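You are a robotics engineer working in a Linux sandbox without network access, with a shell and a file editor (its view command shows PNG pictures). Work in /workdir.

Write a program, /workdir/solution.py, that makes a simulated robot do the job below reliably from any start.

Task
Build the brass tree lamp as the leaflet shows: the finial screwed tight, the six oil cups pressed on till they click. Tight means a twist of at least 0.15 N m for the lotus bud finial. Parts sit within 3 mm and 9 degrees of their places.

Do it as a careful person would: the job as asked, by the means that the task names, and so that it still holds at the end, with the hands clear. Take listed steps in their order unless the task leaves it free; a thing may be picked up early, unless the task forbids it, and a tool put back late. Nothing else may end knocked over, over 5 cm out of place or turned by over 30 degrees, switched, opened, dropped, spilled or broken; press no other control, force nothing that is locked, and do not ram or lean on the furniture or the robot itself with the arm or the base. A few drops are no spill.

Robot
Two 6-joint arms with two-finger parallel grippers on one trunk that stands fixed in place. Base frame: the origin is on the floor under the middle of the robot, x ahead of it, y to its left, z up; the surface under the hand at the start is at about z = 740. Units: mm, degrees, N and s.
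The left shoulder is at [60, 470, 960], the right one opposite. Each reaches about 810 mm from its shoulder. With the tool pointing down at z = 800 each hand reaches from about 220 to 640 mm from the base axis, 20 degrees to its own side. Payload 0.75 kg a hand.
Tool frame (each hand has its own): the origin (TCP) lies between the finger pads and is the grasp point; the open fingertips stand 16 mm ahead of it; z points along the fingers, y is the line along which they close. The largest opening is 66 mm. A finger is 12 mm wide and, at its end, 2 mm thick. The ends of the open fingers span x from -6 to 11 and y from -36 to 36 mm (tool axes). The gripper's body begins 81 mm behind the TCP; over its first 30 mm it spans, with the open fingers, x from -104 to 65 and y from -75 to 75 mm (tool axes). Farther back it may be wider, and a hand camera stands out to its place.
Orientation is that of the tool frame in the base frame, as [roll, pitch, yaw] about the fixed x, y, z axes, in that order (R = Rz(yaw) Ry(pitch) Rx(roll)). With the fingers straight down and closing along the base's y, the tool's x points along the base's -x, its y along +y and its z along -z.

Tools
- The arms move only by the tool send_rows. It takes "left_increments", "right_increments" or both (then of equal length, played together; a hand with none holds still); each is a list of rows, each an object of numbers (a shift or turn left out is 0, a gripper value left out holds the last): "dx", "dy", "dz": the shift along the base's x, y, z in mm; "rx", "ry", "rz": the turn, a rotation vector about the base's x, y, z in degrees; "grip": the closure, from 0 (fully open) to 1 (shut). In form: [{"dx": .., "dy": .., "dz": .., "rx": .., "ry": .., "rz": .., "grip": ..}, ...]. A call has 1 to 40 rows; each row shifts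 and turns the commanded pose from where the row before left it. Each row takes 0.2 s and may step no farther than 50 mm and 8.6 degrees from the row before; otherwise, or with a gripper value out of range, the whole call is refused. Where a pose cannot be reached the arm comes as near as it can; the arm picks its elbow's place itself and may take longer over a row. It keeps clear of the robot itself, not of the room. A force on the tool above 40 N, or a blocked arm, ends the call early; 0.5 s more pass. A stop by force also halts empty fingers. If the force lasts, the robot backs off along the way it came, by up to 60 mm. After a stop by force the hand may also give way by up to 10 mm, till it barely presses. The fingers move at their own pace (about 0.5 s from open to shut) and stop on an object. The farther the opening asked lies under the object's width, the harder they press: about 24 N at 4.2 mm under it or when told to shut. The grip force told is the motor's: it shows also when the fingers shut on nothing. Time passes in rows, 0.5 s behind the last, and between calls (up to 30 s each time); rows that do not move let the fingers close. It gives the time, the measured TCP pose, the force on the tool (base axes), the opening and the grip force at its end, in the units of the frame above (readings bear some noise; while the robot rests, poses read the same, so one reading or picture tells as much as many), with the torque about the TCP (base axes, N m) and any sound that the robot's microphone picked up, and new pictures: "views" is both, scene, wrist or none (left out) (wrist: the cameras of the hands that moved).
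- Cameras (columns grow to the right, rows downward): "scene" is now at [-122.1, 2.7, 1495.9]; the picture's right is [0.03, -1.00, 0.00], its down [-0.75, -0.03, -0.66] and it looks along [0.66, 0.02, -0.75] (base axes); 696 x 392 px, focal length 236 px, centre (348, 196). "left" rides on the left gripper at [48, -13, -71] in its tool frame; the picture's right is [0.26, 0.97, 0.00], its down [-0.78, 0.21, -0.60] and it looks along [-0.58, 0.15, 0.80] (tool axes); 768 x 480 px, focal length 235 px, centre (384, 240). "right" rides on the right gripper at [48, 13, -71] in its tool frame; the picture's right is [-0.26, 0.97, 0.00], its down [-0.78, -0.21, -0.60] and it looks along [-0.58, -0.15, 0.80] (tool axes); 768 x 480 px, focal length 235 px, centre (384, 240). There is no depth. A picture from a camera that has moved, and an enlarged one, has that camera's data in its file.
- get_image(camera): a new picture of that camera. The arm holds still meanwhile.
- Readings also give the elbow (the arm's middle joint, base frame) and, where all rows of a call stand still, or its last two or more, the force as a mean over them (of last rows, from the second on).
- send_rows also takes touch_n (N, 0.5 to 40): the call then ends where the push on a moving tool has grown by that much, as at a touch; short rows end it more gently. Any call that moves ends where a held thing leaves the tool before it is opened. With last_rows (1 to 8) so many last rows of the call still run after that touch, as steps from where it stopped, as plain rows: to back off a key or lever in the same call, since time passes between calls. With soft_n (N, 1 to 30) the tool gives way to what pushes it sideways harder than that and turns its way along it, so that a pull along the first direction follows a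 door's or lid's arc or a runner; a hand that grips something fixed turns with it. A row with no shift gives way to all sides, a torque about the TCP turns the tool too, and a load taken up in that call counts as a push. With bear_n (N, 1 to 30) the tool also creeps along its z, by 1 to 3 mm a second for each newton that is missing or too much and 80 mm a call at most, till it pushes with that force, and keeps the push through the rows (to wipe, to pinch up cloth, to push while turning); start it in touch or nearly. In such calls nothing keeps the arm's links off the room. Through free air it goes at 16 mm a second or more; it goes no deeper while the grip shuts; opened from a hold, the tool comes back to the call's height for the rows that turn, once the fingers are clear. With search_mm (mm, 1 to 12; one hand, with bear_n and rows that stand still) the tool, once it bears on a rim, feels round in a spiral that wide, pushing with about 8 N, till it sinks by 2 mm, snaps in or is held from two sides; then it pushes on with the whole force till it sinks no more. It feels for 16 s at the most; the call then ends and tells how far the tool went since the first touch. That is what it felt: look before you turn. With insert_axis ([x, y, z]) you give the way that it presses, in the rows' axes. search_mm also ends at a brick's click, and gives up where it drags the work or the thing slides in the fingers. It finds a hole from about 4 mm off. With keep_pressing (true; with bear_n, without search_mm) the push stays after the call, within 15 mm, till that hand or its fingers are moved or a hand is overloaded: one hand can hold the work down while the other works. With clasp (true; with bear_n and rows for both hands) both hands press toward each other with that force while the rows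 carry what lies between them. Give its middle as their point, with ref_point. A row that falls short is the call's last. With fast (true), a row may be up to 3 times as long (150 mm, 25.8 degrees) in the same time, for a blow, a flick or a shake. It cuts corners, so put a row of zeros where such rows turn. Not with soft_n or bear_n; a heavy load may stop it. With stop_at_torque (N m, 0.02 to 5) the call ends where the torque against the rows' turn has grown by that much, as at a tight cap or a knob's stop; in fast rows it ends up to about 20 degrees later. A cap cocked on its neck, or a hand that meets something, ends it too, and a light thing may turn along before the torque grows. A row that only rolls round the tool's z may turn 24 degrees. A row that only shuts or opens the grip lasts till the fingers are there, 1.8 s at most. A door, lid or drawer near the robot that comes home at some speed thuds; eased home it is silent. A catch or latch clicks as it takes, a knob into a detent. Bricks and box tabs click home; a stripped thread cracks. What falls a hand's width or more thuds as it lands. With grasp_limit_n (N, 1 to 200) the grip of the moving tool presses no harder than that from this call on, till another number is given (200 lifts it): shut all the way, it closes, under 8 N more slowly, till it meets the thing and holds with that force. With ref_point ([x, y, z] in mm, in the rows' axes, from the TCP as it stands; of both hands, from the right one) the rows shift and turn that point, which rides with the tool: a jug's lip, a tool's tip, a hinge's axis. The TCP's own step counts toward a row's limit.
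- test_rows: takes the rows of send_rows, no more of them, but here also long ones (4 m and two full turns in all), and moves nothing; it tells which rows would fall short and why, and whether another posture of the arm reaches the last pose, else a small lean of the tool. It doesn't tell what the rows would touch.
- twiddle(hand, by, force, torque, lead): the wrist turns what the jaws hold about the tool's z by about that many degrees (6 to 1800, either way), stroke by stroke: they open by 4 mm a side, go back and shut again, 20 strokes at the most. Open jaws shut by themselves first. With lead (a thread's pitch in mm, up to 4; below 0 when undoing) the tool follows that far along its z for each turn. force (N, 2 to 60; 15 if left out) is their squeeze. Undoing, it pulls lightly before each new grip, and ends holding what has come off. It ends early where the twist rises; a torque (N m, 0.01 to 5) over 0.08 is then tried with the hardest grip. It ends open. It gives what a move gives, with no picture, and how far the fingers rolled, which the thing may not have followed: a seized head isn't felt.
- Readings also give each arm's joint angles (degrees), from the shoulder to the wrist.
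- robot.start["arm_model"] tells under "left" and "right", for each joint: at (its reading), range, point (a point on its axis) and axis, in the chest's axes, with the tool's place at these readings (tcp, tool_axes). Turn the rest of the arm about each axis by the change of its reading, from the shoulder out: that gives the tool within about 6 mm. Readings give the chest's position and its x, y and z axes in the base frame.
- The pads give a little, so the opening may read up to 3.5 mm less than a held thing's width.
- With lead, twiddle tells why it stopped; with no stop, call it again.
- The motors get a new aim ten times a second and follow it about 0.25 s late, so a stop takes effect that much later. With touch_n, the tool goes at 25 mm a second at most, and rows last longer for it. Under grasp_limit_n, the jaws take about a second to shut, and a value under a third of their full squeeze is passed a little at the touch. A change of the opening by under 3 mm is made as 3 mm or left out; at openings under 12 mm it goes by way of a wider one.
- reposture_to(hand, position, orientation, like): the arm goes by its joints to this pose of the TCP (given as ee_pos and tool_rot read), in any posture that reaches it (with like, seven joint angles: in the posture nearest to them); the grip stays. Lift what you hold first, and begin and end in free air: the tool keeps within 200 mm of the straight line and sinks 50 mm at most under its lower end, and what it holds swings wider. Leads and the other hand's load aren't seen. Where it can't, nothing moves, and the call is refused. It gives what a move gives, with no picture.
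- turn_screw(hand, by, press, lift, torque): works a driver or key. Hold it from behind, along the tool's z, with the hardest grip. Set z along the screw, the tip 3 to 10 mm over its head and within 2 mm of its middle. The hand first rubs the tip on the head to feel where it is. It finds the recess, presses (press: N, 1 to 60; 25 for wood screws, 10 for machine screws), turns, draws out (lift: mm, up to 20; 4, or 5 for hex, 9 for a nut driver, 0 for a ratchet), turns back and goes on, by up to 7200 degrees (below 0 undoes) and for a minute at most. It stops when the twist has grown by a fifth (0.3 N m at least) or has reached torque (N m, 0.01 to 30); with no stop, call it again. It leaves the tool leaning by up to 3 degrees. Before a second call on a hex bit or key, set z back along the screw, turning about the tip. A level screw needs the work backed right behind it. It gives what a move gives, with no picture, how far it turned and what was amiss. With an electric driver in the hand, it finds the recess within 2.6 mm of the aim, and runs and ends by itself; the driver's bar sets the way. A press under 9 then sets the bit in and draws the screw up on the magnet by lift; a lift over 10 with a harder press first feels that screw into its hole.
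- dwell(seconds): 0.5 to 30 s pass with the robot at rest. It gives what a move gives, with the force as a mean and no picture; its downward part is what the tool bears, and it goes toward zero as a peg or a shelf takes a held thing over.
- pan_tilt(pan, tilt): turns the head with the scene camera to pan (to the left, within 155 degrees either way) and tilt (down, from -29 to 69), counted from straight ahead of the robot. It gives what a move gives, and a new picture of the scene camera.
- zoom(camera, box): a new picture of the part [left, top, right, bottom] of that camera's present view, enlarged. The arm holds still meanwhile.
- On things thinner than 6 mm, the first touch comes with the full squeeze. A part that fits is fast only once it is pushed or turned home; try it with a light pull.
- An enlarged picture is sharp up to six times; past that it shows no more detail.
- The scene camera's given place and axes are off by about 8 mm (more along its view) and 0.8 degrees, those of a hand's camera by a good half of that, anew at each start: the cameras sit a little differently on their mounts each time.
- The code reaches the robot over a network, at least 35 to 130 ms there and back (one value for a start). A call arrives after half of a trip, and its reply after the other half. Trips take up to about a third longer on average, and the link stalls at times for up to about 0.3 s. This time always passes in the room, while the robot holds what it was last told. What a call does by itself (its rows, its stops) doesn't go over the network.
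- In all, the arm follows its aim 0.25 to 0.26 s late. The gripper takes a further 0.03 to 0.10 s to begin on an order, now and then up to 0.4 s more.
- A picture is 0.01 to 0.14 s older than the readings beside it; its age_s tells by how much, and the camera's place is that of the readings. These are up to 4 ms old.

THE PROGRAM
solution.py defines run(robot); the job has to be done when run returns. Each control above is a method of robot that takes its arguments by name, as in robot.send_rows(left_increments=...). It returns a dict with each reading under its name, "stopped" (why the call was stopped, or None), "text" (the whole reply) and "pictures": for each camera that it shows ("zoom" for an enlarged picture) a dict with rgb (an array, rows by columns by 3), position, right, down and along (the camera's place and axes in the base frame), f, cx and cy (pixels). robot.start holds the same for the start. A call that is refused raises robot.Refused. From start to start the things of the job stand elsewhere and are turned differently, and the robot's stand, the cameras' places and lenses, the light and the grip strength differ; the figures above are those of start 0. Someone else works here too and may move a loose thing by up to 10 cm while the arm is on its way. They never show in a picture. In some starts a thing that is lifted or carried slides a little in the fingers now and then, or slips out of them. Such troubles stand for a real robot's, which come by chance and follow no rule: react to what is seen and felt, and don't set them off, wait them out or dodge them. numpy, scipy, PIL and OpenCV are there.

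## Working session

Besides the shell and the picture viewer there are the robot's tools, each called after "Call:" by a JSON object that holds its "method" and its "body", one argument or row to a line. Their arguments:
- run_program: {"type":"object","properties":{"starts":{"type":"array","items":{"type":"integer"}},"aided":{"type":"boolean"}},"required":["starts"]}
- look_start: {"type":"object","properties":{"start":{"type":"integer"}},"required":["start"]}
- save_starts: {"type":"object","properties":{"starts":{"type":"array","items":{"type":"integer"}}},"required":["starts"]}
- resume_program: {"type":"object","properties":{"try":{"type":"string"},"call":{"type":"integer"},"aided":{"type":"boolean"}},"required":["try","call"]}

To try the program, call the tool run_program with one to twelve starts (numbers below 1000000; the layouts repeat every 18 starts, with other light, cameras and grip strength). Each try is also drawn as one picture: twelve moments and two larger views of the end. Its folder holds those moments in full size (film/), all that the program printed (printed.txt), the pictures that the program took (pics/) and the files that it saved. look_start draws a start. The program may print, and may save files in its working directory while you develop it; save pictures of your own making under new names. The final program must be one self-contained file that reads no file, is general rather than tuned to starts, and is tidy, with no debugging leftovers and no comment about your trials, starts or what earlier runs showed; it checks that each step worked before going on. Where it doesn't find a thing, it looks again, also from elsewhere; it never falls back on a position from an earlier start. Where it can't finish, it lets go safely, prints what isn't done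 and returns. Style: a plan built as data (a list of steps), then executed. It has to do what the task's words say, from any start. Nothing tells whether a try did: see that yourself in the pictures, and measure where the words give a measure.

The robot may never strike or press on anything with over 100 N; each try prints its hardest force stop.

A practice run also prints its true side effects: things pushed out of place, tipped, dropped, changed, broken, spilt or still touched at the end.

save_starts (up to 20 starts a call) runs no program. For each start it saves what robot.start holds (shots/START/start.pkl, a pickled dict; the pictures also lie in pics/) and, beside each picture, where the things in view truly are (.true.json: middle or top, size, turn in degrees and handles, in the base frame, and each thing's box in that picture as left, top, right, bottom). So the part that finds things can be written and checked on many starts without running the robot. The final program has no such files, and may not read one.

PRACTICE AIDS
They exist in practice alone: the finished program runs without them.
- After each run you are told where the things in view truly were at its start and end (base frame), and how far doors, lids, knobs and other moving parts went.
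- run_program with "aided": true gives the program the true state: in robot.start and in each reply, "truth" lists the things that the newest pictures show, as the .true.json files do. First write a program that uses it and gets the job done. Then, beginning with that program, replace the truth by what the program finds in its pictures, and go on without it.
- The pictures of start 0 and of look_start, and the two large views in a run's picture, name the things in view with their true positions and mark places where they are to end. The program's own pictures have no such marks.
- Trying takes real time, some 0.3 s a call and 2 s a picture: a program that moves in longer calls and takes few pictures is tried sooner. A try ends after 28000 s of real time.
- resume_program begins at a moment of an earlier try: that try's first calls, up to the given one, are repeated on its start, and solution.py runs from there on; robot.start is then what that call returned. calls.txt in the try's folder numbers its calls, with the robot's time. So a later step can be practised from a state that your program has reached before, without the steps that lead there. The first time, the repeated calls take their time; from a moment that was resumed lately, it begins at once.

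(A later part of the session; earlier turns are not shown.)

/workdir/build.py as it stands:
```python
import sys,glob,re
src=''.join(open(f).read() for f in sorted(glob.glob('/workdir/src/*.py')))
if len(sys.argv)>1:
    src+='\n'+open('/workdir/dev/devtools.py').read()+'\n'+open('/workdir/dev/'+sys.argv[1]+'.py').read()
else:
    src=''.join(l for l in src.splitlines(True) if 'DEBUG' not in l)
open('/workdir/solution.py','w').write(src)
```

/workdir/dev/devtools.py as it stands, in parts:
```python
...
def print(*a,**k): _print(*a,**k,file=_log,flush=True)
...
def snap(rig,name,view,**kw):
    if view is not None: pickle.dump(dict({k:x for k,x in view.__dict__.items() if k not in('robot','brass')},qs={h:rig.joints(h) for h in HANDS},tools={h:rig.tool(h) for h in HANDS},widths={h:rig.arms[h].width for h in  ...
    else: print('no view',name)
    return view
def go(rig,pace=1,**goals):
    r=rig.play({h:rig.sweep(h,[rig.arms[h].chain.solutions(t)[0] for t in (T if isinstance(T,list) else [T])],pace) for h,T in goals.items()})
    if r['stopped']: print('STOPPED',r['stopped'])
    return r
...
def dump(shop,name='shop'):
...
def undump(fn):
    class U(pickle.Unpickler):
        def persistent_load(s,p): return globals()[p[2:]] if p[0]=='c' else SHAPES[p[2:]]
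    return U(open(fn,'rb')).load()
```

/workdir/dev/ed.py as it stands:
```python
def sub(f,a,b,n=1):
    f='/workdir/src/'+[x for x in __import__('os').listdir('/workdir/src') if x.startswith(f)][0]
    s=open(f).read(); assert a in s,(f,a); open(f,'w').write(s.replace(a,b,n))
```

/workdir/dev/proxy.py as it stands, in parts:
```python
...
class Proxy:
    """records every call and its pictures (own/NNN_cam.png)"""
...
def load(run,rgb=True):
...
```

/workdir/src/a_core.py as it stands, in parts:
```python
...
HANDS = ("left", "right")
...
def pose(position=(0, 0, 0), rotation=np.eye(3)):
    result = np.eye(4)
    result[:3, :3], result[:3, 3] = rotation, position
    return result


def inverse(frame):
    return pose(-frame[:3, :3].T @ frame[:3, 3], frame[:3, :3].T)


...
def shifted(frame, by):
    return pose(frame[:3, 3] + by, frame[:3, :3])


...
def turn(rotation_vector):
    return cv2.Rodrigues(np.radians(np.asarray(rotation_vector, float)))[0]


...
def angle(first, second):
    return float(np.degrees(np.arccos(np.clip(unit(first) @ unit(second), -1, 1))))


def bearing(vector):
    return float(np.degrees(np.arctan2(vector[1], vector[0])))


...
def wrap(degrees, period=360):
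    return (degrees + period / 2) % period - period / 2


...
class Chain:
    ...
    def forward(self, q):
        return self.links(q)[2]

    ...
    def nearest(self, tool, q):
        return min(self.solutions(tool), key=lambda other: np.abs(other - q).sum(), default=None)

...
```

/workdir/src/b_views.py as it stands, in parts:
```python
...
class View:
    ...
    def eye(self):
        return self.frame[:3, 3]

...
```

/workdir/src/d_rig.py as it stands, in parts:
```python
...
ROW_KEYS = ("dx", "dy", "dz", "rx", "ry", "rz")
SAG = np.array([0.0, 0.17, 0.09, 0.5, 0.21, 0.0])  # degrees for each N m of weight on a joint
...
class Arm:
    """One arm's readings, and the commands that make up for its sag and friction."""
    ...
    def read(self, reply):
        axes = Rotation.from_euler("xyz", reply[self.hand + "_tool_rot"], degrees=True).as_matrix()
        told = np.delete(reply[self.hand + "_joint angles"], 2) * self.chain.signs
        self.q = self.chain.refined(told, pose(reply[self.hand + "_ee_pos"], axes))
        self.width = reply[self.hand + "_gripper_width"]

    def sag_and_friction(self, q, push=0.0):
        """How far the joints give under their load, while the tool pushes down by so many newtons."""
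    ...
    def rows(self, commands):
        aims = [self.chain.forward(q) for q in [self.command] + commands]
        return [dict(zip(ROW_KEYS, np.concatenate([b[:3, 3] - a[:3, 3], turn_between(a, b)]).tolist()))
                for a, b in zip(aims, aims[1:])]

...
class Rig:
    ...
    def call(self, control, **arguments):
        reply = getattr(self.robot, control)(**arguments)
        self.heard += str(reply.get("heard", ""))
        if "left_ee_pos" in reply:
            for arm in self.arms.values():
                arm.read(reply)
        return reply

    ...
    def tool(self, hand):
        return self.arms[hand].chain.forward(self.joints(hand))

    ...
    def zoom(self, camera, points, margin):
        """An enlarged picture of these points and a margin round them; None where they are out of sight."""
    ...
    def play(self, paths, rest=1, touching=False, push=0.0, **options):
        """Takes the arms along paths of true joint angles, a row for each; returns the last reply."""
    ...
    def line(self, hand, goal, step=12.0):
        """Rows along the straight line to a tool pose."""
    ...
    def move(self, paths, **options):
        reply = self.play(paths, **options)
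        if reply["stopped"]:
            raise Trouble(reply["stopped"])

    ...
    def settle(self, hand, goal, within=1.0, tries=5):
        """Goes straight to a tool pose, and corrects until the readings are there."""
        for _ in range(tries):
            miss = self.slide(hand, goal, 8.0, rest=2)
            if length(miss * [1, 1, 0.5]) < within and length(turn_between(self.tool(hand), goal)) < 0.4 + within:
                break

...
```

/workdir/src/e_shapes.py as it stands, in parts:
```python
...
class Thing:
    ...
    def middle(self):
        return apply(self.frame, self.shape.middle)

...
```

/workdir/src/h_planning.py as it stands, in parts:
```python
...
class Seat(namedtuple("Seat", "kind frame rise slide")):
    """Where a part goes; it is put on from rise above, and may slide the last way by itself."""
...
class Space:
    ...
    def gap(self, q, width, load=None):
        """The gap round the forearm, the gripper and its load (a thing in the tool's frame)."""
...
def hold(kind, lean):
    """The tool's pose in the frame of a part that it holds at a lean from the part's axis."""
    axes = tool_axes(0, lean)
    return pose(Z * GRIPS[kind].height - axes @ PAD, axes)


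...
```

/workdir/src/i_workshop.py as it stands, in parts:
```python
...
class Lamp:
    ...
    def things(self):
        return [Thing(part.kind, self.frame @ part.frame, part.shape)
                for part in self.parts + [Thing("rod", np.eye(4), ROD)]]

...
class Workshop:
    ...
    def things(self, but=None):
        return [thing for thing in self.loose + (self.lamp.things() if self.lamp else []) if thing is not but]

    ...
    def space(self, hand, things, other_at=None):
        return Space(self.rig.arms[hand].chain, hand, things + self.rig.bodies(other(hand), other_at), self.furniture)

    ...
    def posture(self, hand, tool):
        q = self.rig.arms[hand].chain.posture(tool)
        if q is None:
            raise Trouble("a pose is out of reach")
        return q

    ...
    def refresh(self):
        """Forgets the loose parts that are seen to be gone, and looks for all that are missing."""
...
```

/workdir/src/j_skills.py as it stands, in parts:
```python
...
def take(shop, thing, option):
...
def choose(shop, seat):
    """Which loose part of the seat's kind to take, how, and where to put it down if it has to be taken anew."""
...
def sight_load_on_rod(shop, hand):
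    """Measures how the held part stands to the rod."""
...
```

Call:
{"method": "run_program", "body": {
  "starts": [5,2,16,7],
  "aided": true
}}

```text
start 5: the program ran to its end; ended at 599 s after 533 calls; force stops 0; side effects: none; picture: runs/019_start5/film.png
truly, at the start (base frame, mm): tree lamp foot middle [529.0, 3.0, 864.0], turned -111.0 degrees; brass drip plate middle [590.0, -155.0, 758.0], turned -90.0 degrees; brass spacer bead middle [579.0, 367.0, 762.0], turned 76.0 degrees; long cross arm middle [510.0, 145.0, 761.0], turned 0.0 degrees; brass spacer bead middle [454.0, 306.0, 762.0], turned -139.0 degrees; middle cross arm middle [525.0, 215.0, 761.0], turned 0.0 degrees; brass spacer bead middle [497.0, 360.0, 762.0], turned -101.0 degrees; short cross arm middle [605.0, 294.0, 761.0], turned 179.0 degrees; brass spacer bead middle [349.0, 269.0, 762.0], turned 77.0 degrees; brass top bowl middle [584.0, -285.0, 757.0], turned 18.0 degrees; lotus bud finial middle [584.0, -368.0, 762.0], turned -72.0 degrees; brass oil cup middle [416.0, -393.0, 755.0], turned 0.0 degrees; brass oil cup middle [466.0, -262.0, 762.0], turned 42.0 degrees; brass oil cup middle [473.0, -402.0, 754.0], turned -101.0 degrees; brass oil cup middle [468.0, -189.0, 762.0], turned -30.0 degrees; brass oil cup middle [389.0, -17.0, 762.0], turned -154.0 degrees
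truly, at the end (base frame, mm): tree lamp foot middle [529.0, 3.0, 864.0], turned -111.0 degrees; brass drip plate middle [529.0, 3.0, 790.0], turned 17.0 degrees; brass spacer bead middle [528.0, 3.0, 896.0], turned -12.0 degrees; long cross arm middle [529.0, 3.0, 837.0], turned 69.0 degrees; brass spacer bead middle [529.0, 3.0, 812.0], turned -25.0 degrees; middle cross arm middle [529.0, 3.0, 879.0], turned -21.0 degrees; brass spacer bead middle [528.0, 3.0, 938.0], turned 4.0 degrees; short cross arm middle [529.0, 3.0, 921.0], turned -111.0 degrees; brass spacer bead middle [530.0, 2.0, 854.0], turned 121.0 degrees; brass top bowl middle [529.0, 3.0, 959.0], turned 87.0 degrees; lotus bud finial middle [587.0, -368.0, 762.0], turned 17.0 degrees; brass oil cup middle [416.0, -393.0, 755.0], turned 0.0 degrees; brass oil cup middle [466.0, -262.0, 762.0], turned 42.0 degrees; brass oil cup middle [473.0, -402.0, 754.0], turned -101.0 degrees; brass oil cup middle [468.0, -189.0, 762.0], turned -30.0 degrees; brass oil cup middle [389.0, -17.0, 762.0], turned -154.0 degrees

start 2: the program ran to its end; ended at 628 s after 499 calls; force stops 0; side effects: none; picture: runs/019_start2/film.png
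truly, at the start (base frame, mm): tree lamp foot middle [480.0, 15.0, 864.0], turned -90.0 degrees; brass drip plate middle [540.0, -155.0, 758.0], turned -90.0 degrees; brass spacer bead middle [355.0, 333.0, 762.0], turned -169.0 degrees; long cross arm middle [460.0, 145.0, 761.0], turned 0.0 degrees; brass spacer bead middle [406.0, 372.0, 762.0], turned 40.0 degrees; middle cross arm middle [305.0, 185.0, 761.0], turned -87.0 degrees; brass spacer bead middle [337.0, 432.0, 753.0], turned 10.0 degrees; short cross arm middle [497.0, 235.0, 761.0], turned 175.0 degrees; brass spacer bead middle [510.0, 351.0, 762.0], turned 141.0 degrees; brass top bowl middle [417.0, -390.0, 754.0], turned -8.0 degrees; lotus bud finial middle [411.0, -116.0, 762.0], turned 167.0 degrees; brass oil cup middle [315.0, -352.0, 762.0], turned 2.0 degrees; brass oil cup middle [466.0, -300.0, 762.0], turned -80.0 degrees; brass oil cup middle [635.0, -368.0, 755.0], turned -76.0 degrees; brass oil cup middle [399.0, -265.0, 762.0], turned -93.0 degrees; brass oil cup middle [302.0, -100.0, 762.0], turned -4.0 degrees
truly, at the end (base frame, mm): tree lamp foot middle [480.0, 15.0, 864.0], turned -90.0 degrees; brass drip plate middle [480.0, 15.0, 790.0], turned 177.0 degrees; brass spacer bead middle [480.0, 15.0, 854.0], turned 119.0 degrees; long cross arm middle [480.0, 15.0, 837.0], turned -90.0 degrees; brass spacer bead middle [480.0, 14.0, 896.0], turned -131.0 degrees; middle cross arm middle [480.0, 15.0, 879.0], turned 180.0 degrees; brass spacer bead middle [481.0, 14.0, 938.0], turned 135.0 degrees; short cross arm middle [480.0, 15.0, 921.0], turned 90.0 degrees; brass spacer bead middle [480.0, 16.0, 812.0], turned 145.0 degrees; brass top bowl middle [480.0, 14.0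, 959.0], turned 125.0 degrees; lotus bud finial middle [410.0, -119.0, 762.0], turned -105.0 degrees; brass oil cup middle [315.0, -352.0, 762.0], turned 2.0 degrees; brass oil cup middle [466.0, -300.0, 762.0], turned -79.0 degrees; brass oil cup middle [635.0, -368.0, 755.0], turned -76.0 degrees; brass oil cup middle [399.0, -265.0, 762.0], turned -93.0 degrees; brass oil cup middle [302.0, -100.0, 762.0], turned -4.0 degrees

start 16: the program ran to its end; ended at 548 s after 473 calls; force stops 0; side effects: none; picture: runs/019_start16/film.png
truly, at the start (base frame, mm): tree lamp foot middle [414.0, 34.0, 864.0], turned -100.0 degrees; brass drip plate middle [588.0, -57.0, 758.0], turned -93.0 degrees; brass spacer bead middle [355.0, 151.0, 762.0], turned -152.0 degrees; long cross arm middle [507.0, 170.0, 761.0], turned 0.0 degrees; brass spacer bead middle [590.0, 475.0, 753.0], turned 158.0 degrees; middle cross arm middle [537.0, 257.0, 761.0], turned -174.0 degrees; brass spacer bead middle [539.0, 378.0, 762.0], turned 177.0 degrees; short cross arm middle [620.0, 316.0, 761.0], turned -4.0 degrees; brass spacer bead middle [377.0, 215.0, 762.0], turned 41.0 degrees; brass top bowl middle [529.0, -355.0, 756.0], turned -67.0 degrees; lotus bud finial middle [611.0, -338.0, 762.0], turned 34.0 degrees; brass oil cup middle [521.0, -212.0, 762.0], turned 174.0 degrees; brass oil cup middle [674.0, -282.0, 754.0], turned 176.0 degrees; brass oil cup middle [416.0, -328.0, 762.0], turned -119.0 degrees; brass oil cup middle [484.0, -152.0, 762.0], turned -31.0 degrees; brass oil cup middle [544.0, -266.0, 762.0], turned -178.0 degrees
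truly, at the end (base frame, mm): tree lamp foot middle [414.0, 34.0, 864.0], turned -100.0 degrees; brass drip plate middle [413.0, 34.0, 790.0], turned -39.0 degrees; brass spacer bead middle [413.0, 33.0, 812.0], turned -58.0 degrees; long cross arm middle [413.0, 33.0, 837.0], turned -100.0 degrees; brass spacer bead middle [413.0, 34.0, 938.0], turned 53.0 degrees; middle cross arm middle [414.0, 33.0, 879.0], turned 170.0 degrees; brass spacer bead middle [414.0, 34.0, 896.0], turned 160.0 degrees; short cross arm middle [413.0, 34.0, 921.0], turned -100.0 degrees; brass spacer bead middle [414.0, 34.0, 854.0], turned -92.0 degrees; brass top bowl middle [414.0, 34.0, 959.0], turned 40.0 degrees; lotus bud finial middle [610.0, -335.0, 762.0], turned 112.0 degrees; brass oil cup middle [521.0, -212.0, 762.0], turned 174.0 degrees; brass oil cup middle [674.0, -282.0, 754.0], turned 176.0 degrees; brass oil cup middle [416.0, -328.0, 762.0], turned -119.0 degrees; brass oil cup middle [484.0, -152.0, 762.0], turned -31.0 degrees; brass oil cup middle [544.0, -266.0, 762.0], turned -178.0 degrees

start 7: the program ran to its end; ended at 554 s after 464 calls; force stops 0; side effects: none; picture: runs/019_start7/film.png
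truly, at the start (base frame, mm): tree lamp foot middle [376.0, 115.0, 864.0], turned 108.0 degrees; brass drip plate middle [522.0, -52.0, 758.0], turned 102.0 degrees; brass spacer bead middle [349.0, 342.0, 762.0], turned 126.0 degrees; long cross arm middle [456.0, 237.0, 761.0], turned 0.0 degrees; brass spacer bead middle [459.0, 318.0, 762.0], turned -107.0 degrees; middle cross arm middle [375.0, 515.0, 756.0], turned -152.0 degrees; brass spacer bead middle [311.0, 284.0, 762.0], turned 141.0 degrees; short cross arm middle [528.0, 397.0, 761.0], turned -145.0 degrees; brass spacer bead middle [289.0, 412.0, 762.0], turned -1.0 degrees; brass top bowl middle [549.0, -192.0, 757.0], turned -90.0 degrees; lotus bud finial middle [297.0, -242.0, 762.0], turned -57.0 degrees; brass oil cup middle [357.0, -220.0, 762.0], turned -59.0 degrees; brass oil cup middle [370.0, -101.0, 762.0], turned 50.0 degrees; brass oil cup middle [467.0, -169.0, 762.0], turned 75.0 degrees; brass oil cup middle [296.0, -96.0, 762.0], turned -90.0 degrees; brass oil cup middle [556.0, -280.0, 762.0], turned -111.0 degrees
truly, at the end (base frame, mm): tree lamp foot middle [377.0, 116.0, 864.0], turned 109.0 degrees; brass drip plate middle [377.0, 116.0, 790.0], turned -142.0 degrees; brass spacer bead middle [377.0, 116.0, 896.0], turned -164.0 degrees; long cross arm middle [377.0, 116.0, 837.0], turned -71.0 degrees; brass spacer bead middle [377.0, 116.0, 854.0], turned -26.0 degrees; middle cross arm middle [377.0, 116.0, 879.0], turned 17.0 degrees; brass spacer bead middle [377.0, 116.0, 812.0], turned -67.0 degrees; short cross arm middle [377.0, 116.0, 921.0], turned 107.0 degrees; brass spacer bead middle [378.0, 116.0, 938.0], turned -105.0 degrees; brass top bowl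 middle [377.0, 116.0, 959.0], turned -4.0 degrees; lotus bud finial middle [296.0, -244.0, 762.0], turned -131.0 degrees; brass oil cup middle [357.0, -220.0, 762.0], turned -59.0 degrees; brass oil cup middle [370.0, -101.0, 762.0], turned 50.0 degrees; brass oil cup middle [467.0, -169.0, 762.0], turned 75.0 degrees; brass oil cup middle [296.0, -96.0, 762.0], turned -90.0 degrees; brass oil cup middle [556.0, -280.0, 762.0], turned -111.0 degrees
```

```bash
cd /workdir && for s in 5 2 16 7; do echo == $s; ./lg 019_start$s 170 | grep "TROUBLE\|relay\|END\|STEP 8\|gripped\|left the" | tr '\n' ';' | cut -c1-900; echo;  ./lg 019_start$s 170 | grep " load " | awk '{printf "%s ",($2=="bead")?$3:$4}'; echo; done; ./lg 019_start5 190 | sed -n '/STEP 8/,$p'
```

```text
== 5
 gripped 22.0 [0.11 1.18 0.24]; gripped 24.2 [-0.23 0.4 -0.18]; relay long arm [509. 145. 762.] left 7.3 [400. 100. 762.] 0 20; gripped 23.5 [-0.07 0.52 -0.06]; gripped 23.5 [0.36 0.21 0.38]; gripped 25.8 [ 0.31 -0.61 -0.14]; gripped 23.5 [ 0.5 0.17 -0.35]; gripped 24.5 [ 0.3 -0.55 0.42]; relay short arm [605. 293. 762.] left 7.5 [385. 100. 762.] 0 40; gripped 23.5 [ 0.14 -0.18 0.17]; gripped 23.5 [-1.55 -0.43 0.15]; gripped 26.0 [-0.04 0.56 -0.26];STEP 8 top bowl call 482 cpu 49; gripped 23.2 [ 0.49 0.88 -0.27];END call 533;

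0.71 0.77 0.71 0.67 0.65 0.64 0.64 0.65 0.63 0.62 0.59 0.57 0.64 0.63 0.76 0.77 0.59 0.53 
== 2
 gripped 23.6 [-0.11 0.86 -0.16]; gripped 24.3 [-0.19 -0.61 -0.12]; gripped 23.4 [ 0.28 0.19 -0.34]; gripped 25.9 [-0.06 0.47 0.01]; gripped 23.4 [-0.18 0.49 0.39]; gripped 25.9 [ 0. -0.29 -0.42]; gripped 23.4 [ 0.83 0.73 -0.25]; gripped 26.0 [0.29 0.03 0.32];STEP 8 top bowl call 450 cpu 49; gripped 23.0 [ 0.04 -0.12 -0.29];END call 499;

0.73 0.75 0.68 0.73 0.64 0.63 0.58 0.56 0.57 0.56 0.79 0.75 0.57 0.57 0.73 0.74 0.61 0.57 
== 16
 gripped 21.8 [-0.31 0.81 0.25]; gripped 26.1 [-0.18 -0.41 -0.44]; gripped 23.4 [ 0.88 -0.6 -0.41]; gripped 26.1 [ 0.16 0.11 -0.54]; gripped 23.4 [0.04 0.79 0.24]; gripped 25.7 [-0.21 -0.24 0.63]; gripped 23.4 [ 0.19 -0.42 -0.07]; gripped 24.2 [ 0.14 0.19 -0.11];STEP 8 top bowl call 424 cpu 55; gripped 23.0 [-0.55 -0.1 -0.37];END call 473;

0.66 0.73 0.6 0.63 0.65 0.65 0.69 0.69 0.56 0.55 0.82 0.79 0.7 0.69 0.67 0.7 0.63 0.6 
== 7
 gripped 23.1 [-0.05 1.21 0.13]; gripped 25.7 [ 0.09 0.84 -0.86]; gripped 23.4 [ 0.08 0.37 -0.18]; gripped 24.4 [0.82 0.88 0.08]; gripped 23.4 [ 0.05 -0.27 -0.27]; gripped 24.4 [-0.08 0.21 -0.37]; gripped 23.4 [0.21 0.73 0. ]; gripped 25.7 [-0.2 0.39 -0.2 ];STEP 8 top bowl call 419 cpu 59; gripped 21.8 [0.11 0.15 0.18];END call 464;

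0.69 0.65 0.75 0.77 0.65 0.67 0.67 0.71 0.7 0.7 0.78 0.76 0.71 0.72 0.76 0.76 0.53 0.54 
STEP 8 top bowl call 482 cpu 49
 choose top bowl [ 583. -288. 757.] {'r-35': ((1.7), (3.5), 0), 'r35': ((2.0), (2.6), 0)}
 slide [ 0.7 -0.3 0.3] [-0.2 -0.3 -0.2] {'rest': 2} 
 closely top bowl ['left', 'right', 'scene'] [ 583.6 -284.9 756.9] [0.5 2.7 0.3] 0.1 0.83 [294.] 5102
 slide [1.7 0.3 0.1] [-0.2 -0.2 -0.3] {'rest': 2} 
 closely top bowl ['left', 'right', 'scene'] [ 583.8 -284.7 756.7] [ 0.2 0.1 -0.2] 0.1 0.8 [212.] 3587
 slide [ 2.3 0.6 -0.2] [ 0.3 -0.1 0.1] {'rest': 2} 
 slide [2.6 0.3 0.2] [ 0.2 -0.2 -0. ] {'rest': 2} 
 slide [ 0.4 -1.1 -1.1] [ 0. -0. -0.1] {'rest': 2} 
 slide [1.3 1. 0.7] [ 0.3 -0.5 -0.2] {'rest': 2} 
 slide [ 0.1 1. -0.5] [0.2 0. 0. ] {'rest': 2} 
 slide [-0. 0.3 -0.3] [0. 0.1 0.1] {'rest': 2} 
 gripped 23.2 [ 0.49 0.88 -0.27]
 slide [-1.3 -1.1 -4.1] [-0.2 0.6 -0.2] {'rest': 0} 
 slide [-0.8 -0.6 -3.9] [-0.1 0.4 -0.1] {} 
 slide [ 0. 0.9 -8.2] [-0.3 0.5 0.1] {'rest': 2} 
 slide [-0.2 1.3 -3.7] [-0.2 0.3 0.1] {'rest': 2} 
 slide [-0.2 -0.3 -0.1] [-0.1 0.2 0. ] {'rest': 2} 
 lamp [527.68 3.51 749.5 ] 69.0 ['left', 'right', 'scene'] [] [ 52. 126.] [ 83. 199.] [-0.8 2.3 -1.1 -0. -0. -0. 0.4 -0.1 -0.9 -0.4 0.5 -0. 0.4 -0.1 -0. -0.2 1.4 -1.3]
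 load top bowl 0.59 [0.7 0.6 0.6 0. 0. 0. 0.6 0.5 0.5 0.5 0.5 0.5]
 slide [-0.4 -0. -0.7] [-0.2 -0.3 -0. ] {'rest': 2} 
 lamp [527.89 3.59 748.84] 69.0 ['left', 'right', 'scene'] [] [ 61. 105.] [ 80. 183.] [ 0.2 0.1 -0.7 -0. -0. -0. 0. 0.1 -0.3 -0. 0.1 -0. 0.3 0.1 0.1 -0.2 0.7 -1. ]
 load top bowl 0.53 [0.7 0.6 0.6 0. 0. 0. 0.6 0.5 0.5 0.5 0.5 0.5]
 slide [ 0. 0.8 -3.1] [ 0. -0.3 0.1] {'rest': 2} 
 slide [-0.6 -0.5 -2.6] [-0.1 0.2 0.1] {'rest': 2} 
 slide [-0.6 -0.4 -2.5] [-0.1 0.2 0.1] {'rest': 2} 
 slide [-0.6 -0.3 -2.3] [-0. 0.2 0.1] {'rest': 2} 
 slide [-0.3 0.3 2.7] [ 0.2 -0.1 0.1] {'rest': 2} 
 slide [0. 0.8 8.3] [ 0.2 -0.1 0.1] {'touching': True, 'rest': 2} 
 truth [('lamp foot', [529.0, 3.0, 864.0], -111.0, 0), (' top bowl', [528.0, 3.0, 987.0], 87.0, 1)]
 slide [ 0.5 -0.2 5.6] [ 0.1 -0.1 -0.2] {'touching': True, 'rest': 2} 
 truth [('lamp foot', [529.0, 3.0, 864.0], -111.0, 0), (' top bowl', [528.0, 2.0, 972.0], 87.0, 1)]
 slide [ 0.7 -0.3 1.8] [ 0.2 -0.2 -0.3] {'touching': True, 'rest': 2} 
 truth [('lamp foot', [529.0, 3.0, 864.0], -111.0, 0), (' top bowl', [529.0, 2.0, 964.0], 87.0, 1)]
 slide [1.2 1.4 6.9] [ 0.5 -0.6 -0.2] {} 
END call 533
```

```bash
cd /workdir/dev && cat > t28.py <<'E'
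from base import *
import base
D=[]
for k,run in enumerate(sorted(glob.glob('/workdir/runs/019*'))):
  L=load(run.split('/')[-1],rgb=False)
  for hi,h in enumerate(HANDS):
    arm=Arm(h,L[0]['r']);T=arm.chain.forward(arm.command);qc=arm.command;hist=[qc]
    for e in L[1:]:
      if 'r' not in e or 'left_ee_pos' not in e['r']: continue
      q0=arm.q;arm.read(e['r']);rows=e['kw'].get(h+'_increments',[]);hist=[qc]
      for r in rows:
        T=pose(T[:3,3]+[r.get(k,0) for k in ROW_KEYS[:3]],turn([r.get(k,0) for k in ROW_KEYS[3:]])@T[:3,:3]);qc=arm.chain.nearest(T,qc);hist.append(qc)
      if len(rows)>2 and 'dz' in rows[-1] and abs(rows[-1]['dz'])<1e-9 and abs(rows[-2]['dz'])<1e-9:
        sag,band=arm.sag_and_friction(arm.q);mv=np.diff(hist,axis=0);last=mv[np.abs(mv).sum(1)>1e-6]
        if len(last): D.append((2*k+hi,qc-arm.q,arm.q-q0,last[-1],sag/np.maximum(SAG,1e-9),arm.width<40))
g,off,dq,last,ld,held=map(np.array,zip(*D))
for j in range(6):
    m=(np.abs(dq[:,j])>0.4)&(dq[:,j]*last[:,j]>0)&~held;s=np.sign(dq[m,j]);l=ld[m,j]
    A=np.c_[np.eye(8)[g[m]],l,s,s*abs(l)];w=np.ones(m.sum())
    for it in range(8): c=np.linalg.lstsq(A*w[:,None],off[m,j]*w,rcond=None)[0];r=off[m,j]-A@c;w=1/np.sqrt(1+(r/.3)**2)
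    print(j+1,m.sum(),'sag,fr,frload',c[8:].round(3),'res',np.median(abs(r))*1.5,'load',np.percentile(l,[5,50,95]),c[:8])
    if j in(1,2):
      for lo,hi in zip(np.percentile(l,[0,20,40,60,80]),np.percentile(l,[20,40,60,80,100])):
        k=(l>=lo)&(l<=hi);print('    ',round(l[k].mean(),1),[np.median((off[m,j]-c[:8][g[m]])[k&(s==x)]).round(2) for x in(1,-1)])
      m=(np.abs(dq[:,j])>0.4)&(dq[:,j]*last[:,j]>0)&held;s=np.sign(dq[m,j]);l=ld[m,j];r=off[m,j]-np.c_[np.eye(8)[g[m]],l,s,s*abs(l)]@c;print('   held',[np.median(r[s==x]).round(2) for x in(1,-1)])
E
python3 t28.py | sed 's/np.float64//g'
```

```text
1 140 sag,fr,frload [0.  0.1 0. ] res 0.14453143616408284 load [0. 0. 0.] [ 0.13 -0.1   0.11 -0.03  0.06 -0.14  0.06 -0.01]
2 189 sag,fr,frload [-0.15  0.23  0.1 ] res 0.2516798218901799 load [ 2.59  7.91 10.25] [-0.41 -0.35 -0.51 -0.45 -0.38 -0.54 -0.41 -0.52]
     3.1 [(-0.01), (-1.02)]
     5.8 [(-0.03), (-1.85)]
     7.7 [(-0.03), (-2.28)]
     8.7 [(-0.29), (-2.21)]
     9.9 [(-0.34), (nan)]
   held [(-0.02), (-0.04)]
3 170 sag,fr,frload [-0.37 -0.04  0.11] res 0.42307524959603754 load [2.42 3.59 4.45] [0.93 1.   1.09 0.77 0.87 1.24 0.91 0.84]
     2.5 [(-0.88), (-1.26)]
     3.2 [(-0.75), (-1.37)]
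     3.6 [(-0.96), (-1.95)]
     4.0 [(-0.87), (-1.32)]
     4.4 [(-1.28), (-2.08)]
   held [(0.13), (0.21)]
4 168 sag,fr,frload [-0.91 -0.09  0.27] res 0.3368869744162961 load [-0.54  0.    0.52] [ 0.09  0.13  0.08  0.03 -0.04  0.    0.04 -0.  ]
5 181 sag,fr,frload [-0.72  0.13  0.59] res 0.3980463799150853 load [-0.58 -0.11  0.28] [0.31 0.29 0.2  0.36 0.14 0.06 0.34 0.39]
6 176 sag,fr,frload [0.   0.23 0.  ] res 0.46438173613799094 load [0. 0. 0.] [-0.09 -0.21 -0.15  0.15 -0.06  0.12 -0.08  0.03]
numpy/_core/fromnumeric.py:3860: RuntimeWarning: Mean of empty slice.
  return _methods._mean(a, axis=axis, dtype=dtype,
numpy/_core/_methods.py:144: RuntimeWarning: invalid value encountered in scalar divide
  ret = ret.dtype.type(ret / rcount)
```

```bash
cd /workdir/dev && python3 - <<'E'
from ed import sub
sub('d','[0.0, 0.17, 0.09, 0.5, 0.21, 0.0]','[0.0, 0.15, 0.3, 0.7, 0.6, 0.0]')
sub('d','[0.15, 0.4, 0.38, 0.1, 0.25, 0.12]','[0.13, 0.25, 0.05, 0.06, 0.18, 0.15]')
sub('d','[0.0, 0.085, 0.0, 0.0, 0.0, 0.0]','[0.0, 0.103, 0.095, 0.15, 0.2, 0.0]')
E
cat >> devtools.py <<'E'
def resume(robot):
    rs=open('/workdir/dev/resume.txt').read().split()
    shop=undump(f'/workdir/runs/{rs[0]}/shop{rs[1]}.pkl');shop.rig.robot=Proxy(robot);shop.rig.robot._n=shop.n
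    for a in shop.rig.arms.values(): a.command=a.q-a.sag_and_friction(a.q)[0]
    return shop
def save_shop(shop,name): shop.n=shop.rig.robot._n;dump(shop,f'shop{name}');print('SAVED',name,'call',shop.n,'cpu',round(time.process_time()))
def fin(rig,name='finial',extra=''):
    r=rig.call('get_image',camera='scene');T=r.get('truth') or []
    print('  truth',[{k:v for k,v in t.items() if k not in('size','box','name','foot_top_z')} for t in T if (name in t['name'] and t['centre'][2]>800) or 'foot' in t['name']],extra)
E
cat > exp9.py <<'E'
def sweeps(space,frame,grip,width):
    spins=np.arange(0,-720,-7.5);best=[];run=[]
    Q=[space.chain.posture(frame@pose(rotation=turn(Z*s))@grip) for s in spins[:48]]
    Q=[q if q is not None and space.gap(q,width)>5 else None for q in Q]
    for s,q in zip(spins,Q+Q):
        run=[] if q is None else run+[(s,q)] if run and np.abs(q-run[-1][1]).max()<25 else [(s,q)]
        if len(run)>len(best): best=run
    return best
def run(robot):
    shop=resume(robot);rig=shop.rig
    seat=Seat('finial',shop.lamp.frame@pose(Z*218),12,0)
    for h in HANDS:
        print(h,{l:7.5*len(sweeps(shop.space(h,shop.things()),shifted(seat.frame,Z*6),hold('finial',l),43)) for l in range(0,100,10)})
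    shop.refresh();f=choose(shop,seat);h=f.take.hand;take(shop,f.thing,f.take)
    grip=inverse(shop.loads[h].frame);S=sweeps(shop.space(h,shop.things()),shifted(seat.frame,Z*6),grip,43);print(len(S),S[0],S[-1],angle(-grip[:3,2],Z))
    def at(z,s): return shop.lamp.frame@pose(Z*z,turn(Z*s))@inverse(shop.loads[h].frame)
    s0=S[1][0];shop.go(h,shop.posture(h,at(244,s0)))
    for z in (240,234):
        rig.settle(h,at(z,s0),1.0);sight_load_on_rod(shop,h);fin(rig)
    rig.settle(h,at(232,s0),0.8);fin(rig);save_shop(shop,'A')
    for z in (229,226,223,220,217,214):
        r=rig.play({h:rig.line(h,at(z,s0),2)},touching=True,rest=2);fin(rig,extra=(z,(shop.held(h).frame[:3,3]-shop.lamp.frame[:3,3]).round(1),r[h+'_force'],r.get('heard')))
    save_shop(shop,'B')
    for s,_ in S[3:-1:2]:
        r=rig.play({h:rig.line(h,at(216,s),20)},touching=True,rest=2);fin(rig,extra=(s,(shop.held(h).frame[:3,3]-shop.lamp.frame[:3,3]).round(1),r[h+'_force'],r[h+'_ft_torque'],r.get('heard')))
    snap(rig,f'{rig.robot._n}_own',rig.zoom(h,shop.held(h).middle[None],35),things=[])
    rig.grip(h,43);fin(rig);save_shop(shop,'C')
E
cd ..; echo "019_start5 9" > dev/resume.txt; python3 build.py exp9
```

```text
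(no output)
```

Call:
{"method": "resume_program", "body": {
  "try": "019_start5",
  "call": 533,
  "aided": true
}}

```text
start 5: the program ran to its end; ended at 659 s after 66 calls; force stops 0; side effects: none; picture: runs/020_start5/film.png
truly, at the start (base frame, mm): tree lamp foot middle [529.0, 3.0, 864.0], turned -111.0 degrees; brass drip plate middle [590.0, -155.0, 758.0], turned -90.0 degrees; brass spacer bead middle [579.0, 367.0, 762.0], turned 76.0 degrees; long cross arm middle [510.0, 145.0, 761.0], turned 0.0 degrees; brass spacer bead middle [454.0, 306.0, 762.0], turned -139.0 degrees; middle cross arm middle [525.0, 215.0, 761.0], turned 0.0 degrees; brass spacer bead middle [497.0, 360.0, 762.0], turned -101.0 degrees; short cross arm middle [605.0, 294.0, 761.0], turned 179.0 degrees; brass spacer bead middle [349.0, 269.0, 762.0], turned 77.0 degrees; brass top bowl middle [584.0, -285.0, 757.0], turned 18.0 degrees; lotus bud finial middle [584.0, -368.0, 762.0], turned -72.0 degrees; brass oil cup middle [416.0, -393.0, 755.0], turned 0.0 degrees; brass oil cup middle [466.0, -262.0, 762.0], turned 42.0 degrees; brass oil cup middle [473.0, -402.0, 754.0], turned -101.0 degrees; brass oil cup middle [468.0, -189.0, 762.0], turned -30.0 degrees; brass oil cup middle [389.0, -17.0, 762.0], turned -154.0 degrees
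truly, at the end (base frame, mm): tree lamp foot middle [529.0, 3.0, 864.0], turned -111.0 degrees; brass drip plate middle [529.0, 3.0, 790.0], turned 17.0 degrees; brass spacer bead middle [528.0, 4.0, 896.0], turned -12.0 degrees; long cross arm middle [529.0, 3.0, 837.0], turned 69.0 degrees; brass spacer bead middle [529.0, 4.0, 812.0], turned -25.0 degrees; middle cross arm middle [530.0, 3.0, 879.0], turned -21.0 degrees; brass spacer bead middle [529.0, 3.0, 938.0], turned 4.0 degrees; short cross arm middle [529.0, 3.0, 921.0], turned -111.0 degrees; brass spacer bead middle [530.0, 3.0, 854.0], turned 121.0 degrees; brass top bowl middle [529.0, 3.0, 959.0], turned 87.0 degrees; lotus bud finial middle [529.0, 3.0, 996.0], turned -180.0 degrees; brass oil cup middle [416.0, -393.0, 755.0], turned 0.0 degrees; brass oil cup middle [466.0, -262.0, 762.0], turned 42.0 degrees; brass oil cup middle [473.0, -402.0, 754.0], turned -101.0 degrees; brass oil cup middle [468.0, -189.0, 762.0], turned -30.0 degrees; brass oil cup middle [389.0, -17.0, 762.0], turned -154.0 degrees
```

```bash
cd /workdir && ./lg 020 260 | grep -v slide | sed "s/'centre': //g; s/'yaw'/y/g; s/'tilt'/t/g"
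```

```text
left {0: 0.0, 10: 0.0, 20: 0.0, 30: 37.5, 40: 90.0, 50: 105.0, 60: 52.5, 70: 52.5, 80: 60.0, 90: 52.5}
right {0: 0.0, 10: 0.0, 20: 0.0, 30: 22.5, 40: 82.5, 50: 105.0, 60: 45.0, 70: 52.5, 80: 60.0, 90: 52.5}
 choose finial [ 583. -368. 762.] {'r50': ((1.8), (1.6), 0), 'r60': ((1.9), (1.7), 0), 'r70': ((1.9), (1.8), 0), 'r80': ((1.9), (1.8), 0), 'r90': ((1.9), (1.9), 0), 'r100': ((2.1), (3.0), 0)}
 closely finial ['left', 'right', 'scene'] [ 586.6 -368. 762.5] [3.2 0.2 0.1] 90.2 0.83 [263.] 1700
 closely finial ['left', 'right', 'scene'] [ 586.7 -368. 762.8] [0.1 0. 0.3] 90.3 0.83 [243.] 1640
 gripped 26.0 [ 0.14 -0.35 -0.14]
14 ((-330.0), ([ 33.51, 55.61, 25.21, 43.93, 75.19, -63.87])) ((-427.5), ([ 56.92, 52.68, 30.88, -43.73, 71.72, 64.22])) 49.715959709928256
 lamp [527.85 3.58 748.73] 69.0 ['left', 'right', 'scene'] [] [ 17. 120.] [ 21. 142.] [-0. -0. -0.1 -0. 0. -0. -0.1 -1. -1.3 -0.2 0. -0. 0.2 0.6 0.1 -0.2 0.9 0. ]
 load finial 0.76 [0.7 1. 0.9 0. 0. 0. 0.4 0.7 0.4 1.7 0.4 0.5]
 truth [{[529.0, 3.0, 864.0], y: -111.0, t: 0}, {[529.0, 2.0, 1012.0], y: -104.0, t: 1}] 
 lamp [528.11 3.68 748.76] 69.0 ['left', 'right', 'scene'] [] [ 19. 108.] [ 22. 129.] [ 0.3 0.1 0. -0. -0. -0. -0.3 -0.2 0.1 -0. 0. 0. 0.3 0.6 0.2 -0.1 0.9 -0.3]
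 load finial 0.75 [0.7 1.1 0.8 0. 0. 0. 0.4 0.8 0.4 1.7 0.4 0.5]
 truth [{[529.0, 3.0, 864.0], y: -111.0, t: 0}, {[529.0, 3.0, 1007.0], y: -104.0, t: 1}] 
 truth [{[529.0, 3.0, 864.0], y: -111.0, t: 0}, {[529.0, 4.0, 1005.0], y: -104.0, t: 1}] 
SAVED A call 574 cpu 4
 truth [{[529.0, 3.0, 864.0], y: -111.0, t: 0}, {[528.0, 3.0, 998.0], y: -104.0, t: 0}] (229, ([ -0.4, -0.7, 225.7]), [4.9, 3.0, 0.1], None)
 truth [{[529.0, 3.0, 864.0], y: -111.0, t: 0}, {[529.0, 3.0, 996.0], y: -105.0, t: 0}] (226, ([ 0.1, -0.8, 223.9]), [9.9, 6.4, -0.7], None)
 truth [{[529.0, 3.0, 864.0], y: -111.0, t: 0}, {[529.0, 3.0, 996.0], y: -104.0, t: 0}] (223, ([ 0.4, -0.6, 223.9]), [-5.3, -6.5, -1.8], None)
 truth [{[529.0, 3.0, 864.0], y: -111.0, t: 0}, {[529.0, 3.0, 996.0], y: -104.0, t: 0}] (220, ([ 0.3, -0.5, 223.8]), [0.6, -1.4, -2.2], None)
 truth [{[529.0, 3.0, 864.0], y: -111.0, t: 0}, {[529.0, 3.0, 996.0], y: -105.0, t: 0}] (217, ([ 0.7, -0.1, 223.7]), [-0.1, -3.8, 9.4], None)
 truth [{[529.0, 3.0, 864.0], y: -111.0, t: 0}, {[529.0, 3.0, 996.0], y: -105.0, t: 0}] (214, ([ 1. , -0.1, 223.5]), [0.6, -3.9, 13.1], None)
SAVED B call 586 cpu 5
 truth [{[529.0, 3.0, 864.0], y: -111.0, t: 0}, {[529.0, 3.0, 996.0], y: -120.0, t: 0}] ((-352.5), ([ 0.6, -0.1, 223.7]), [2.4, 0.8, 2.1], [0.05, 0.26, 0.12], None)
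 truth [{[529.0, 3.0, 864.0], y: -111.0, t: 0}, {[529.0, 3.0, 996.0], y: -135.0, t: 0}] ((-367.5), ([ 0.6, 0.4, 223.4]), [1.1, -0.1, 1.7], [-0.06, 0.17, 0.06], None)
 truth [{[529.0, 3.0, 864.0], y: -111.0, t: 0}, {[529.0, 3.0, 996.0], y: -150.0, t: 0}] ((-382.5), ([ 0.3, 0.9, 223.5]), [-6.2, -6.6, 0.7], [0.19, 0.01, 0.01], None)
 truth [{[529.0, 3.0, 864.0], y: -111.0, t: 0}, {[529.0, 3.0, 996.0], y: -165.0, t: 0}] ((-397.5), ([ 0.5, 1.4, 223.6]), [-6.1, -7.0, 1.4], [0.14, 0.11, 0.06], None)
 truth [{[529.0, 3.0, 864.0], y: -111.0, t: 0}, {[529.0, 3.0, 996.0], y: -180.0, t: 0}] ((-412.5), ([ 0.3, 1.3, 223.4]), [-1.2, -3.6, 0.7], [0.08, 0.05, 0.09], None)
 truth [{[529.0, 3.0, 864.0], y: -111.0, t: 0}, {[529.0, 3.0, 996.0], y: -180.0, t: 0}] 
SAVED C call 599 cpu 5
```

```bash
cd /workdir/dev && sed -n '1,/return best/p' exp9.py > exp10.py && cat >> exp10.py <<'E'
def run(robot):
    shop=resume(robot);rig=shop.rig;h='right';shop.loads[h]=None
    grip=hold('finial',50);S=sweeps(shop.space(h,shop.things()),shop.lamp.frame@pose(Z*222),grip,43);print(len(S),S[0][0],S[-1][0])
    def at(z,s): return shop.lamp.frame@pose(Z*z,turn(Z*s))@grip
    def arc(z,ss): return [rig.arms[h].chain.posture(at(z,s)) for s in ss]
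    ss=[s for s,_ in S];z=223.6
    for k in range(26):
        rig.move({h:arc(z,ss[::-1][(2 if k==0 else 1):])});rig.settle(h,at(z,ss[0]),1.0,3)
        if k in(16,19): save_shop(shop,f'K{k}')
        w=rig.grip(h,0,grasp_limit_n=10)
        r=rig.play({h:arc(z-2,ss[1:])},touching=True,rest=1,stop_at_torque=0.3)
        e=(rig.tool(h)@inverse(grip))[:3,3]-shop.lamp.frame[:3,3]
        fin(rig,extra=(k,w,e.round(1),r[h+'_force'],r[h+'_ft_torque'],r.get('heard'),r['stopped'] and r['stopped'][:90],round(wrap(bearing((rig.tool(h)@inverse(grip))[:3,0])-bearing(shop.lamp.frame[:3,0])-ss[0]))))
        if r['stopped']:
            here=ss[0]+wrap(bearing((rig.tool(h)@inverse(grip))[:3,0])-bearing(shop.lamp.frame[:3,0])-ss[0]);rig.grip(h,43);rig.move({h:arc(z,[s for s in ss if s<here] or ss[-1:])})
        else: rig.grip(h,43)
        z=max(z-0.27,218)
    save_shop(shop,'D')
E
cd ..; echo "020_start5 C" > dev/resume.txt; python3 build.py exp10
```

```text
(no output)
```

Call:
{"method": "resume_program", "body": {
  "try": "020_start5",
  "call": 599,
  "aided": true
}}

```text
start 5: the program ran to its end; ended at 990 s after 180 calls; force stops 0; side effects: none; picture: runs/021_start5/film.png
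truly, at the start (base frame, mm): tree lamp foot middle [529.0, 3.0, 864.0], turned -111.0 degrees; brass drip plate middle [590.0, -155.0, 758.0], turned -90.0 degrees; brass spacer bead middle [579.0, 367.0, 762.0], turned 76.0 degrees; long cross arm middle [510.0, 145.0, 761.0], turned 0.0 degrees; brass spacer bead middle [454.0, 306.0, 762.0], turned -139.0 degrees; middle cross arm middle [525.0, 215.0, 761.0], turned 0.0 degrees; brass spacer bead middle [497.0, 360.0, 762.0], turned -101.0 degrees; short cross arm middle [605.0, 294.0, 761.0], turned 179.0 degrees; brass spacer bead middle [349.0, 269.0, 762.0], turned 77.0 degrees; brass top bowl middle [584.0, -285.0, 757.0], turned 18.0 degrees; lotus bud finial middle [584.0, -368.0, 762.0], turned -72.0 degrees; brass oil cup middle [416.0, -393.0, 755.0], turned 0.0 degrees; brass oil cup middle [466.0, -262.0, 762.0], turned 42.0 degrees; brass oil cup middle [473.0, -402.0, 754.0], turned -101.0 degrees; brass oil cup middle [468.0, -189.0, 762.0], turned -30.0 degrees; brass oil cup middle [389.0, -17.0, 762.0], turned -154.0 degrees
truly, at the end (base frame, mm): tree lamp foot middle [529.0, 3.0, 864.0], turned -111.0 degrees; brass drip plate middle [529.0, 2.0, 790.0], turned 16.0 degrees; brass spacer bead middle [528.0, 3.0, 896.0], turned -13.0 degrees; long cross arm middle [529.0, 3.0, 837.0], turned 69.0 degrees; brass spacer bead middle [529.0, 3.0, 812.0], turned -25.0 degrees; middle cross arm middle [529.0, 3.0, 879.0], turned -22.0 degrees; brass spacer bead middle [528.0, 3.0, 938.0], turned 4.0 degrees; short cross arm middle [529.0, 3.0, 921.0], turned -112.0 degrees; brass spacer bead middle [530.0, 2.0, 854.0], turned 121.0 degrees; brass top bowl middle [528.0, 2.0, 959.0],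 turned 86.0 degrees; lotus bud finial middle [529.0, 3.0, 990.0], turned -110.0 degrees; brass oil cup middle [466.0, -262.0, 762.0], turned 42.0 degrees; brass oil cup middle [473.0, -402.0, 754.0], turned -101.0 degrees; brass oil cup middle [468.0, -189.0, 762.0], turned -30.0 degrees; brass oil cup middle [389.0, -17.0, 762.0], turned -154.0 degrees; brass oil cup middle [393.0, -187.0, 762.0], turned -166.0 degrees
```

```bash
cd /workdir && ./lg 021 300 | grep -v slide | sed "s/'centre': //g; s/'yaw'/y/g; s/'tilt'/t/g; s/\.0\b//g; s/truth//"; head -3 runs/020_start5/calls.txt; tail -2 runs/020_start5/calls.txt
```

```text
14 -337.5 -435
  [{[529, 3, 864], y: -111, t: 0}, {[529, 3, 995], y: 98, t: 0}] (0, 26.8, ([ 0.2, 0.9, 222.7]), [0.3, -2.5, -0.3], [0.04, -0.1, 0.09], None, None, -97)
  [{[529, 3, 864], y: -111, t: 0}, {[529, 3, 995], y: 9, t: 0}] (1, 26.8, ([ -0.3, 0.6, 220.8]), [0.9, -2, 0.6], [0.09, 0, 0.11], None, None, -97)
  [{[529, 3, 864], y: -111, t: 0}, {[529, 3, 995], y: -82, t: 0}] (2, 26.5, ([ 1.1, 0.7, 225.2]), [1.6, -0.7, 0.5], [0.06, -0.06, 0.14], None, None, -97)
  [{[529, 3, 864], y: -111, t: 0}, {[529, 3, 995], y: -173, t: 0}] (3, 26.5, ([ 1.4, 0.7, 225.8]), [0.4, -2.3, 0.1], [0.06, -0.07, 0.08], None, None, -97)
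  [{[529, 3, 864], y: -111, t: 0}, {[529, 3, 994], y: 99, t: 0}] (4, 26.8, ([ 0.4, 0.8, 220.5]), [-0.3, -2.8, -1.6], [0.07, -0.02, 0.05], None, None, -97)
  [{[529, 3, 864], y: -111, t: 0}, {[529, 3, 994], y: 9, t: 0}] (5, 26.5, ([ 0.8, 0.6, 220.7]), [1.4, -1.3, -0.5], [0.06, -0.05, 0.17], None, None, -97)
  [{[529, 3, 864], y: -111, t: 0}, {[529, 3, 994], y: -83, t: 0}] (6, 26.5, ([ 1.8, 0.5, 224.1]), [-0.1, -3.1, 0.5], [0.03, -0.06, 0.11], None, None, -97)
  [{[529, 3, 864], y: -111, t: 0}, {[529, 3, 994], y: -172, t: 0}] (7, 26.8, ([ 1.2, 0.6, 222.9]), [-0.1, -2, -0.8], [0, 0, 0.14], None, None, -97)
  [{[529, 3, 864], y: -111, t: 0}, {[529, 3, 993], y: 97, t: 0}] (8, 26.8, ([ 1.1, 0.6, 220.7]), [-0.2, -3.7, -0.2], [0.06, -0.06, 0.09], None, None, -97)
  [{[529, 3, 864], y: -111, t: 0}, {[529, 3, 993], y: 8, t: 0}] (9, 26.8, ([ 1.4, 0.5, 224.1]), [0.6, -2.5, 1.3], [0.05, -0.03, 0.14], None, None, -97)
  [{[529, 3, 864], y: -111, t: 0}, {[529, 3, 993], y: -82, t: 0}] (10, 26.8, ([ 1.6, 0.7, 219.6]), [2.8, 4.5, 7.5], [-0.05, 0.02, 0.01], None, None, -97)
  [{[529, 3, 864], y: -111, t: 0}, {[529, 3, 993], y: -172, t: 0}] (11, 26.8, ([ 1.8, 0.3, 221.6]), [-0.3, -1.9, -0.6], [0.06, -0.11, 0.11], None, None, -97)
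  [{[529, 3, 864], y: -111, t: 0}, {[529, 3, 992], y: 98, t: 0}] (12, 26.8, ([ 1.6, 0.8, 219.5]), [-2.5, -4.8, -0.3], [0.01, 0.02, 0.1], None, None, -97)
  [{[529, 3, 864], y: -111, t: 0}, {[529, 3, 992], y: 8, t: 0}] (13, 26.8, ([ 1.4, 0.5, 220.4]), [0.2, -2.1, -0.2], [0.06, -0.03, 0.12], None, None, -97)
  [{[529, 3, 864], y: -111, t: 0}, {[529, 3, 992], y: -79, t: 0}] (14, 26.8, ([ 0.6, 0.8, 215.7]), [-1.5, -2.6, -0.2], [0.02, -0.03, 0.09], None, None, -97)
  [{[529, 3, 864], y: -111, t: 0}, {[529, 3, 992], y: -172, t: 0}] (15, 26.5, ([ 1.6, 0.6, 223.3]), [0.7, -2.9, 0.5], [0.01, -0.09, 0.09], None, None, -97)
SAVED K16 call 713 cpu 2
  [{[529, 3, 864], y: -111, t: 0}, {[529, 3, 991], y: 100, t: 0}] (16, 26.8, ([ 0.8, 0.9, 215.2]), [-2.1, -4.4, -0.5], [0.01, -0.08, 0.09], None, None, -97)
  [{[529, 3, 864], y: -111, t: 0}, {[529, 3, 991], y: 7, t: 0}] (17, 26.5, ([ 1.8, 0.6, 220.5]), [-0.8, -4.2, -0.4], [0.05, 0, 0.08], None, None, -97)
  [{[529, 3, 864], y: -111, t: 0}, {[529, 3, 991], y: -83, t: 0}] (18, 26.8, ([ 1.1, 0.8, 218.5]), [1, -2.3, -0.4], [-0.04, -0.02, 0.11], None, None, -97)
SAVED K19 call 735 cpu 3
  [{[529, 3, 864], y: -111, t: 0}, {[529, 3, 991], y: -171, t: 0}] (19, 26.8, ([ 0.5, 0.7, 216.1]), [-0.3, -3.8, 0], [0.07, -0.02, 0.11], None, None, -97)
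  [{[529, 3, 864], y: -111, t: 0}, {[529, 3, 990], y: 98, t: 0}] (20, 26.5, ([ 0.4, 0.3, 218.3]), [1.7, -1.5, -0.8], [0.08, -0.06, 0.12], None, None, -97)
  [{[529, 3, 864], y: -111, t: 0}, {[529, 3, 990], y: 10, t: 0}] (21, 26.5, ([ -0.3, 0.7, 213.4]), [-0.6, -3.3, -0.3], [0.05, -0.03, 0.11], None, None, -97)
  [{[529, 3, 864], y: -111, t: 0}, {[529, 3, 990], y: -78, t: 0}] (22, 26.5, ([ 0.3, 0.9, 218.2]), [-0.9, -3.9, 0.2], [0.08, -0.03, 0.14], None, None, -97)
  [{[529, 2, 864], y: -111, t: 0}, {[528, 2, 990], y: -105, t: 0}] (23, 26.5, ([ 1.3, 0.3, 213.8]), [-0.2, -2.1, 0.5], [0.07, -0.06, 0.12], None, None, -97)
  [{[529, 3, 864], y: -111, t: 0}, {[529, 3, 990], y: -107, t: 0}] (24, 26.5, ([ 0.9, 0.5, 216.4]), [-0.4, -4.2, -0.6], [0.02, -0.08, 0.13], None, None, -97)
  [{[529, 3, 864], y: -111, t: 0}, {[529, 3, 990], y: -110, t: 0}] (25, 26.5, ([ 1.4, 0.3, 216.9]), [-0.5, -2.6, 0.2], [0.11, -0.05, 0.1], None, None, -97)
SAVED D call 779 cpu 3
1 3.9 s send_rows
2 5.0 s pan_tilt
3 5.0 s zoom
598 659.2 s send_rows
599 659.3 s get_image
```

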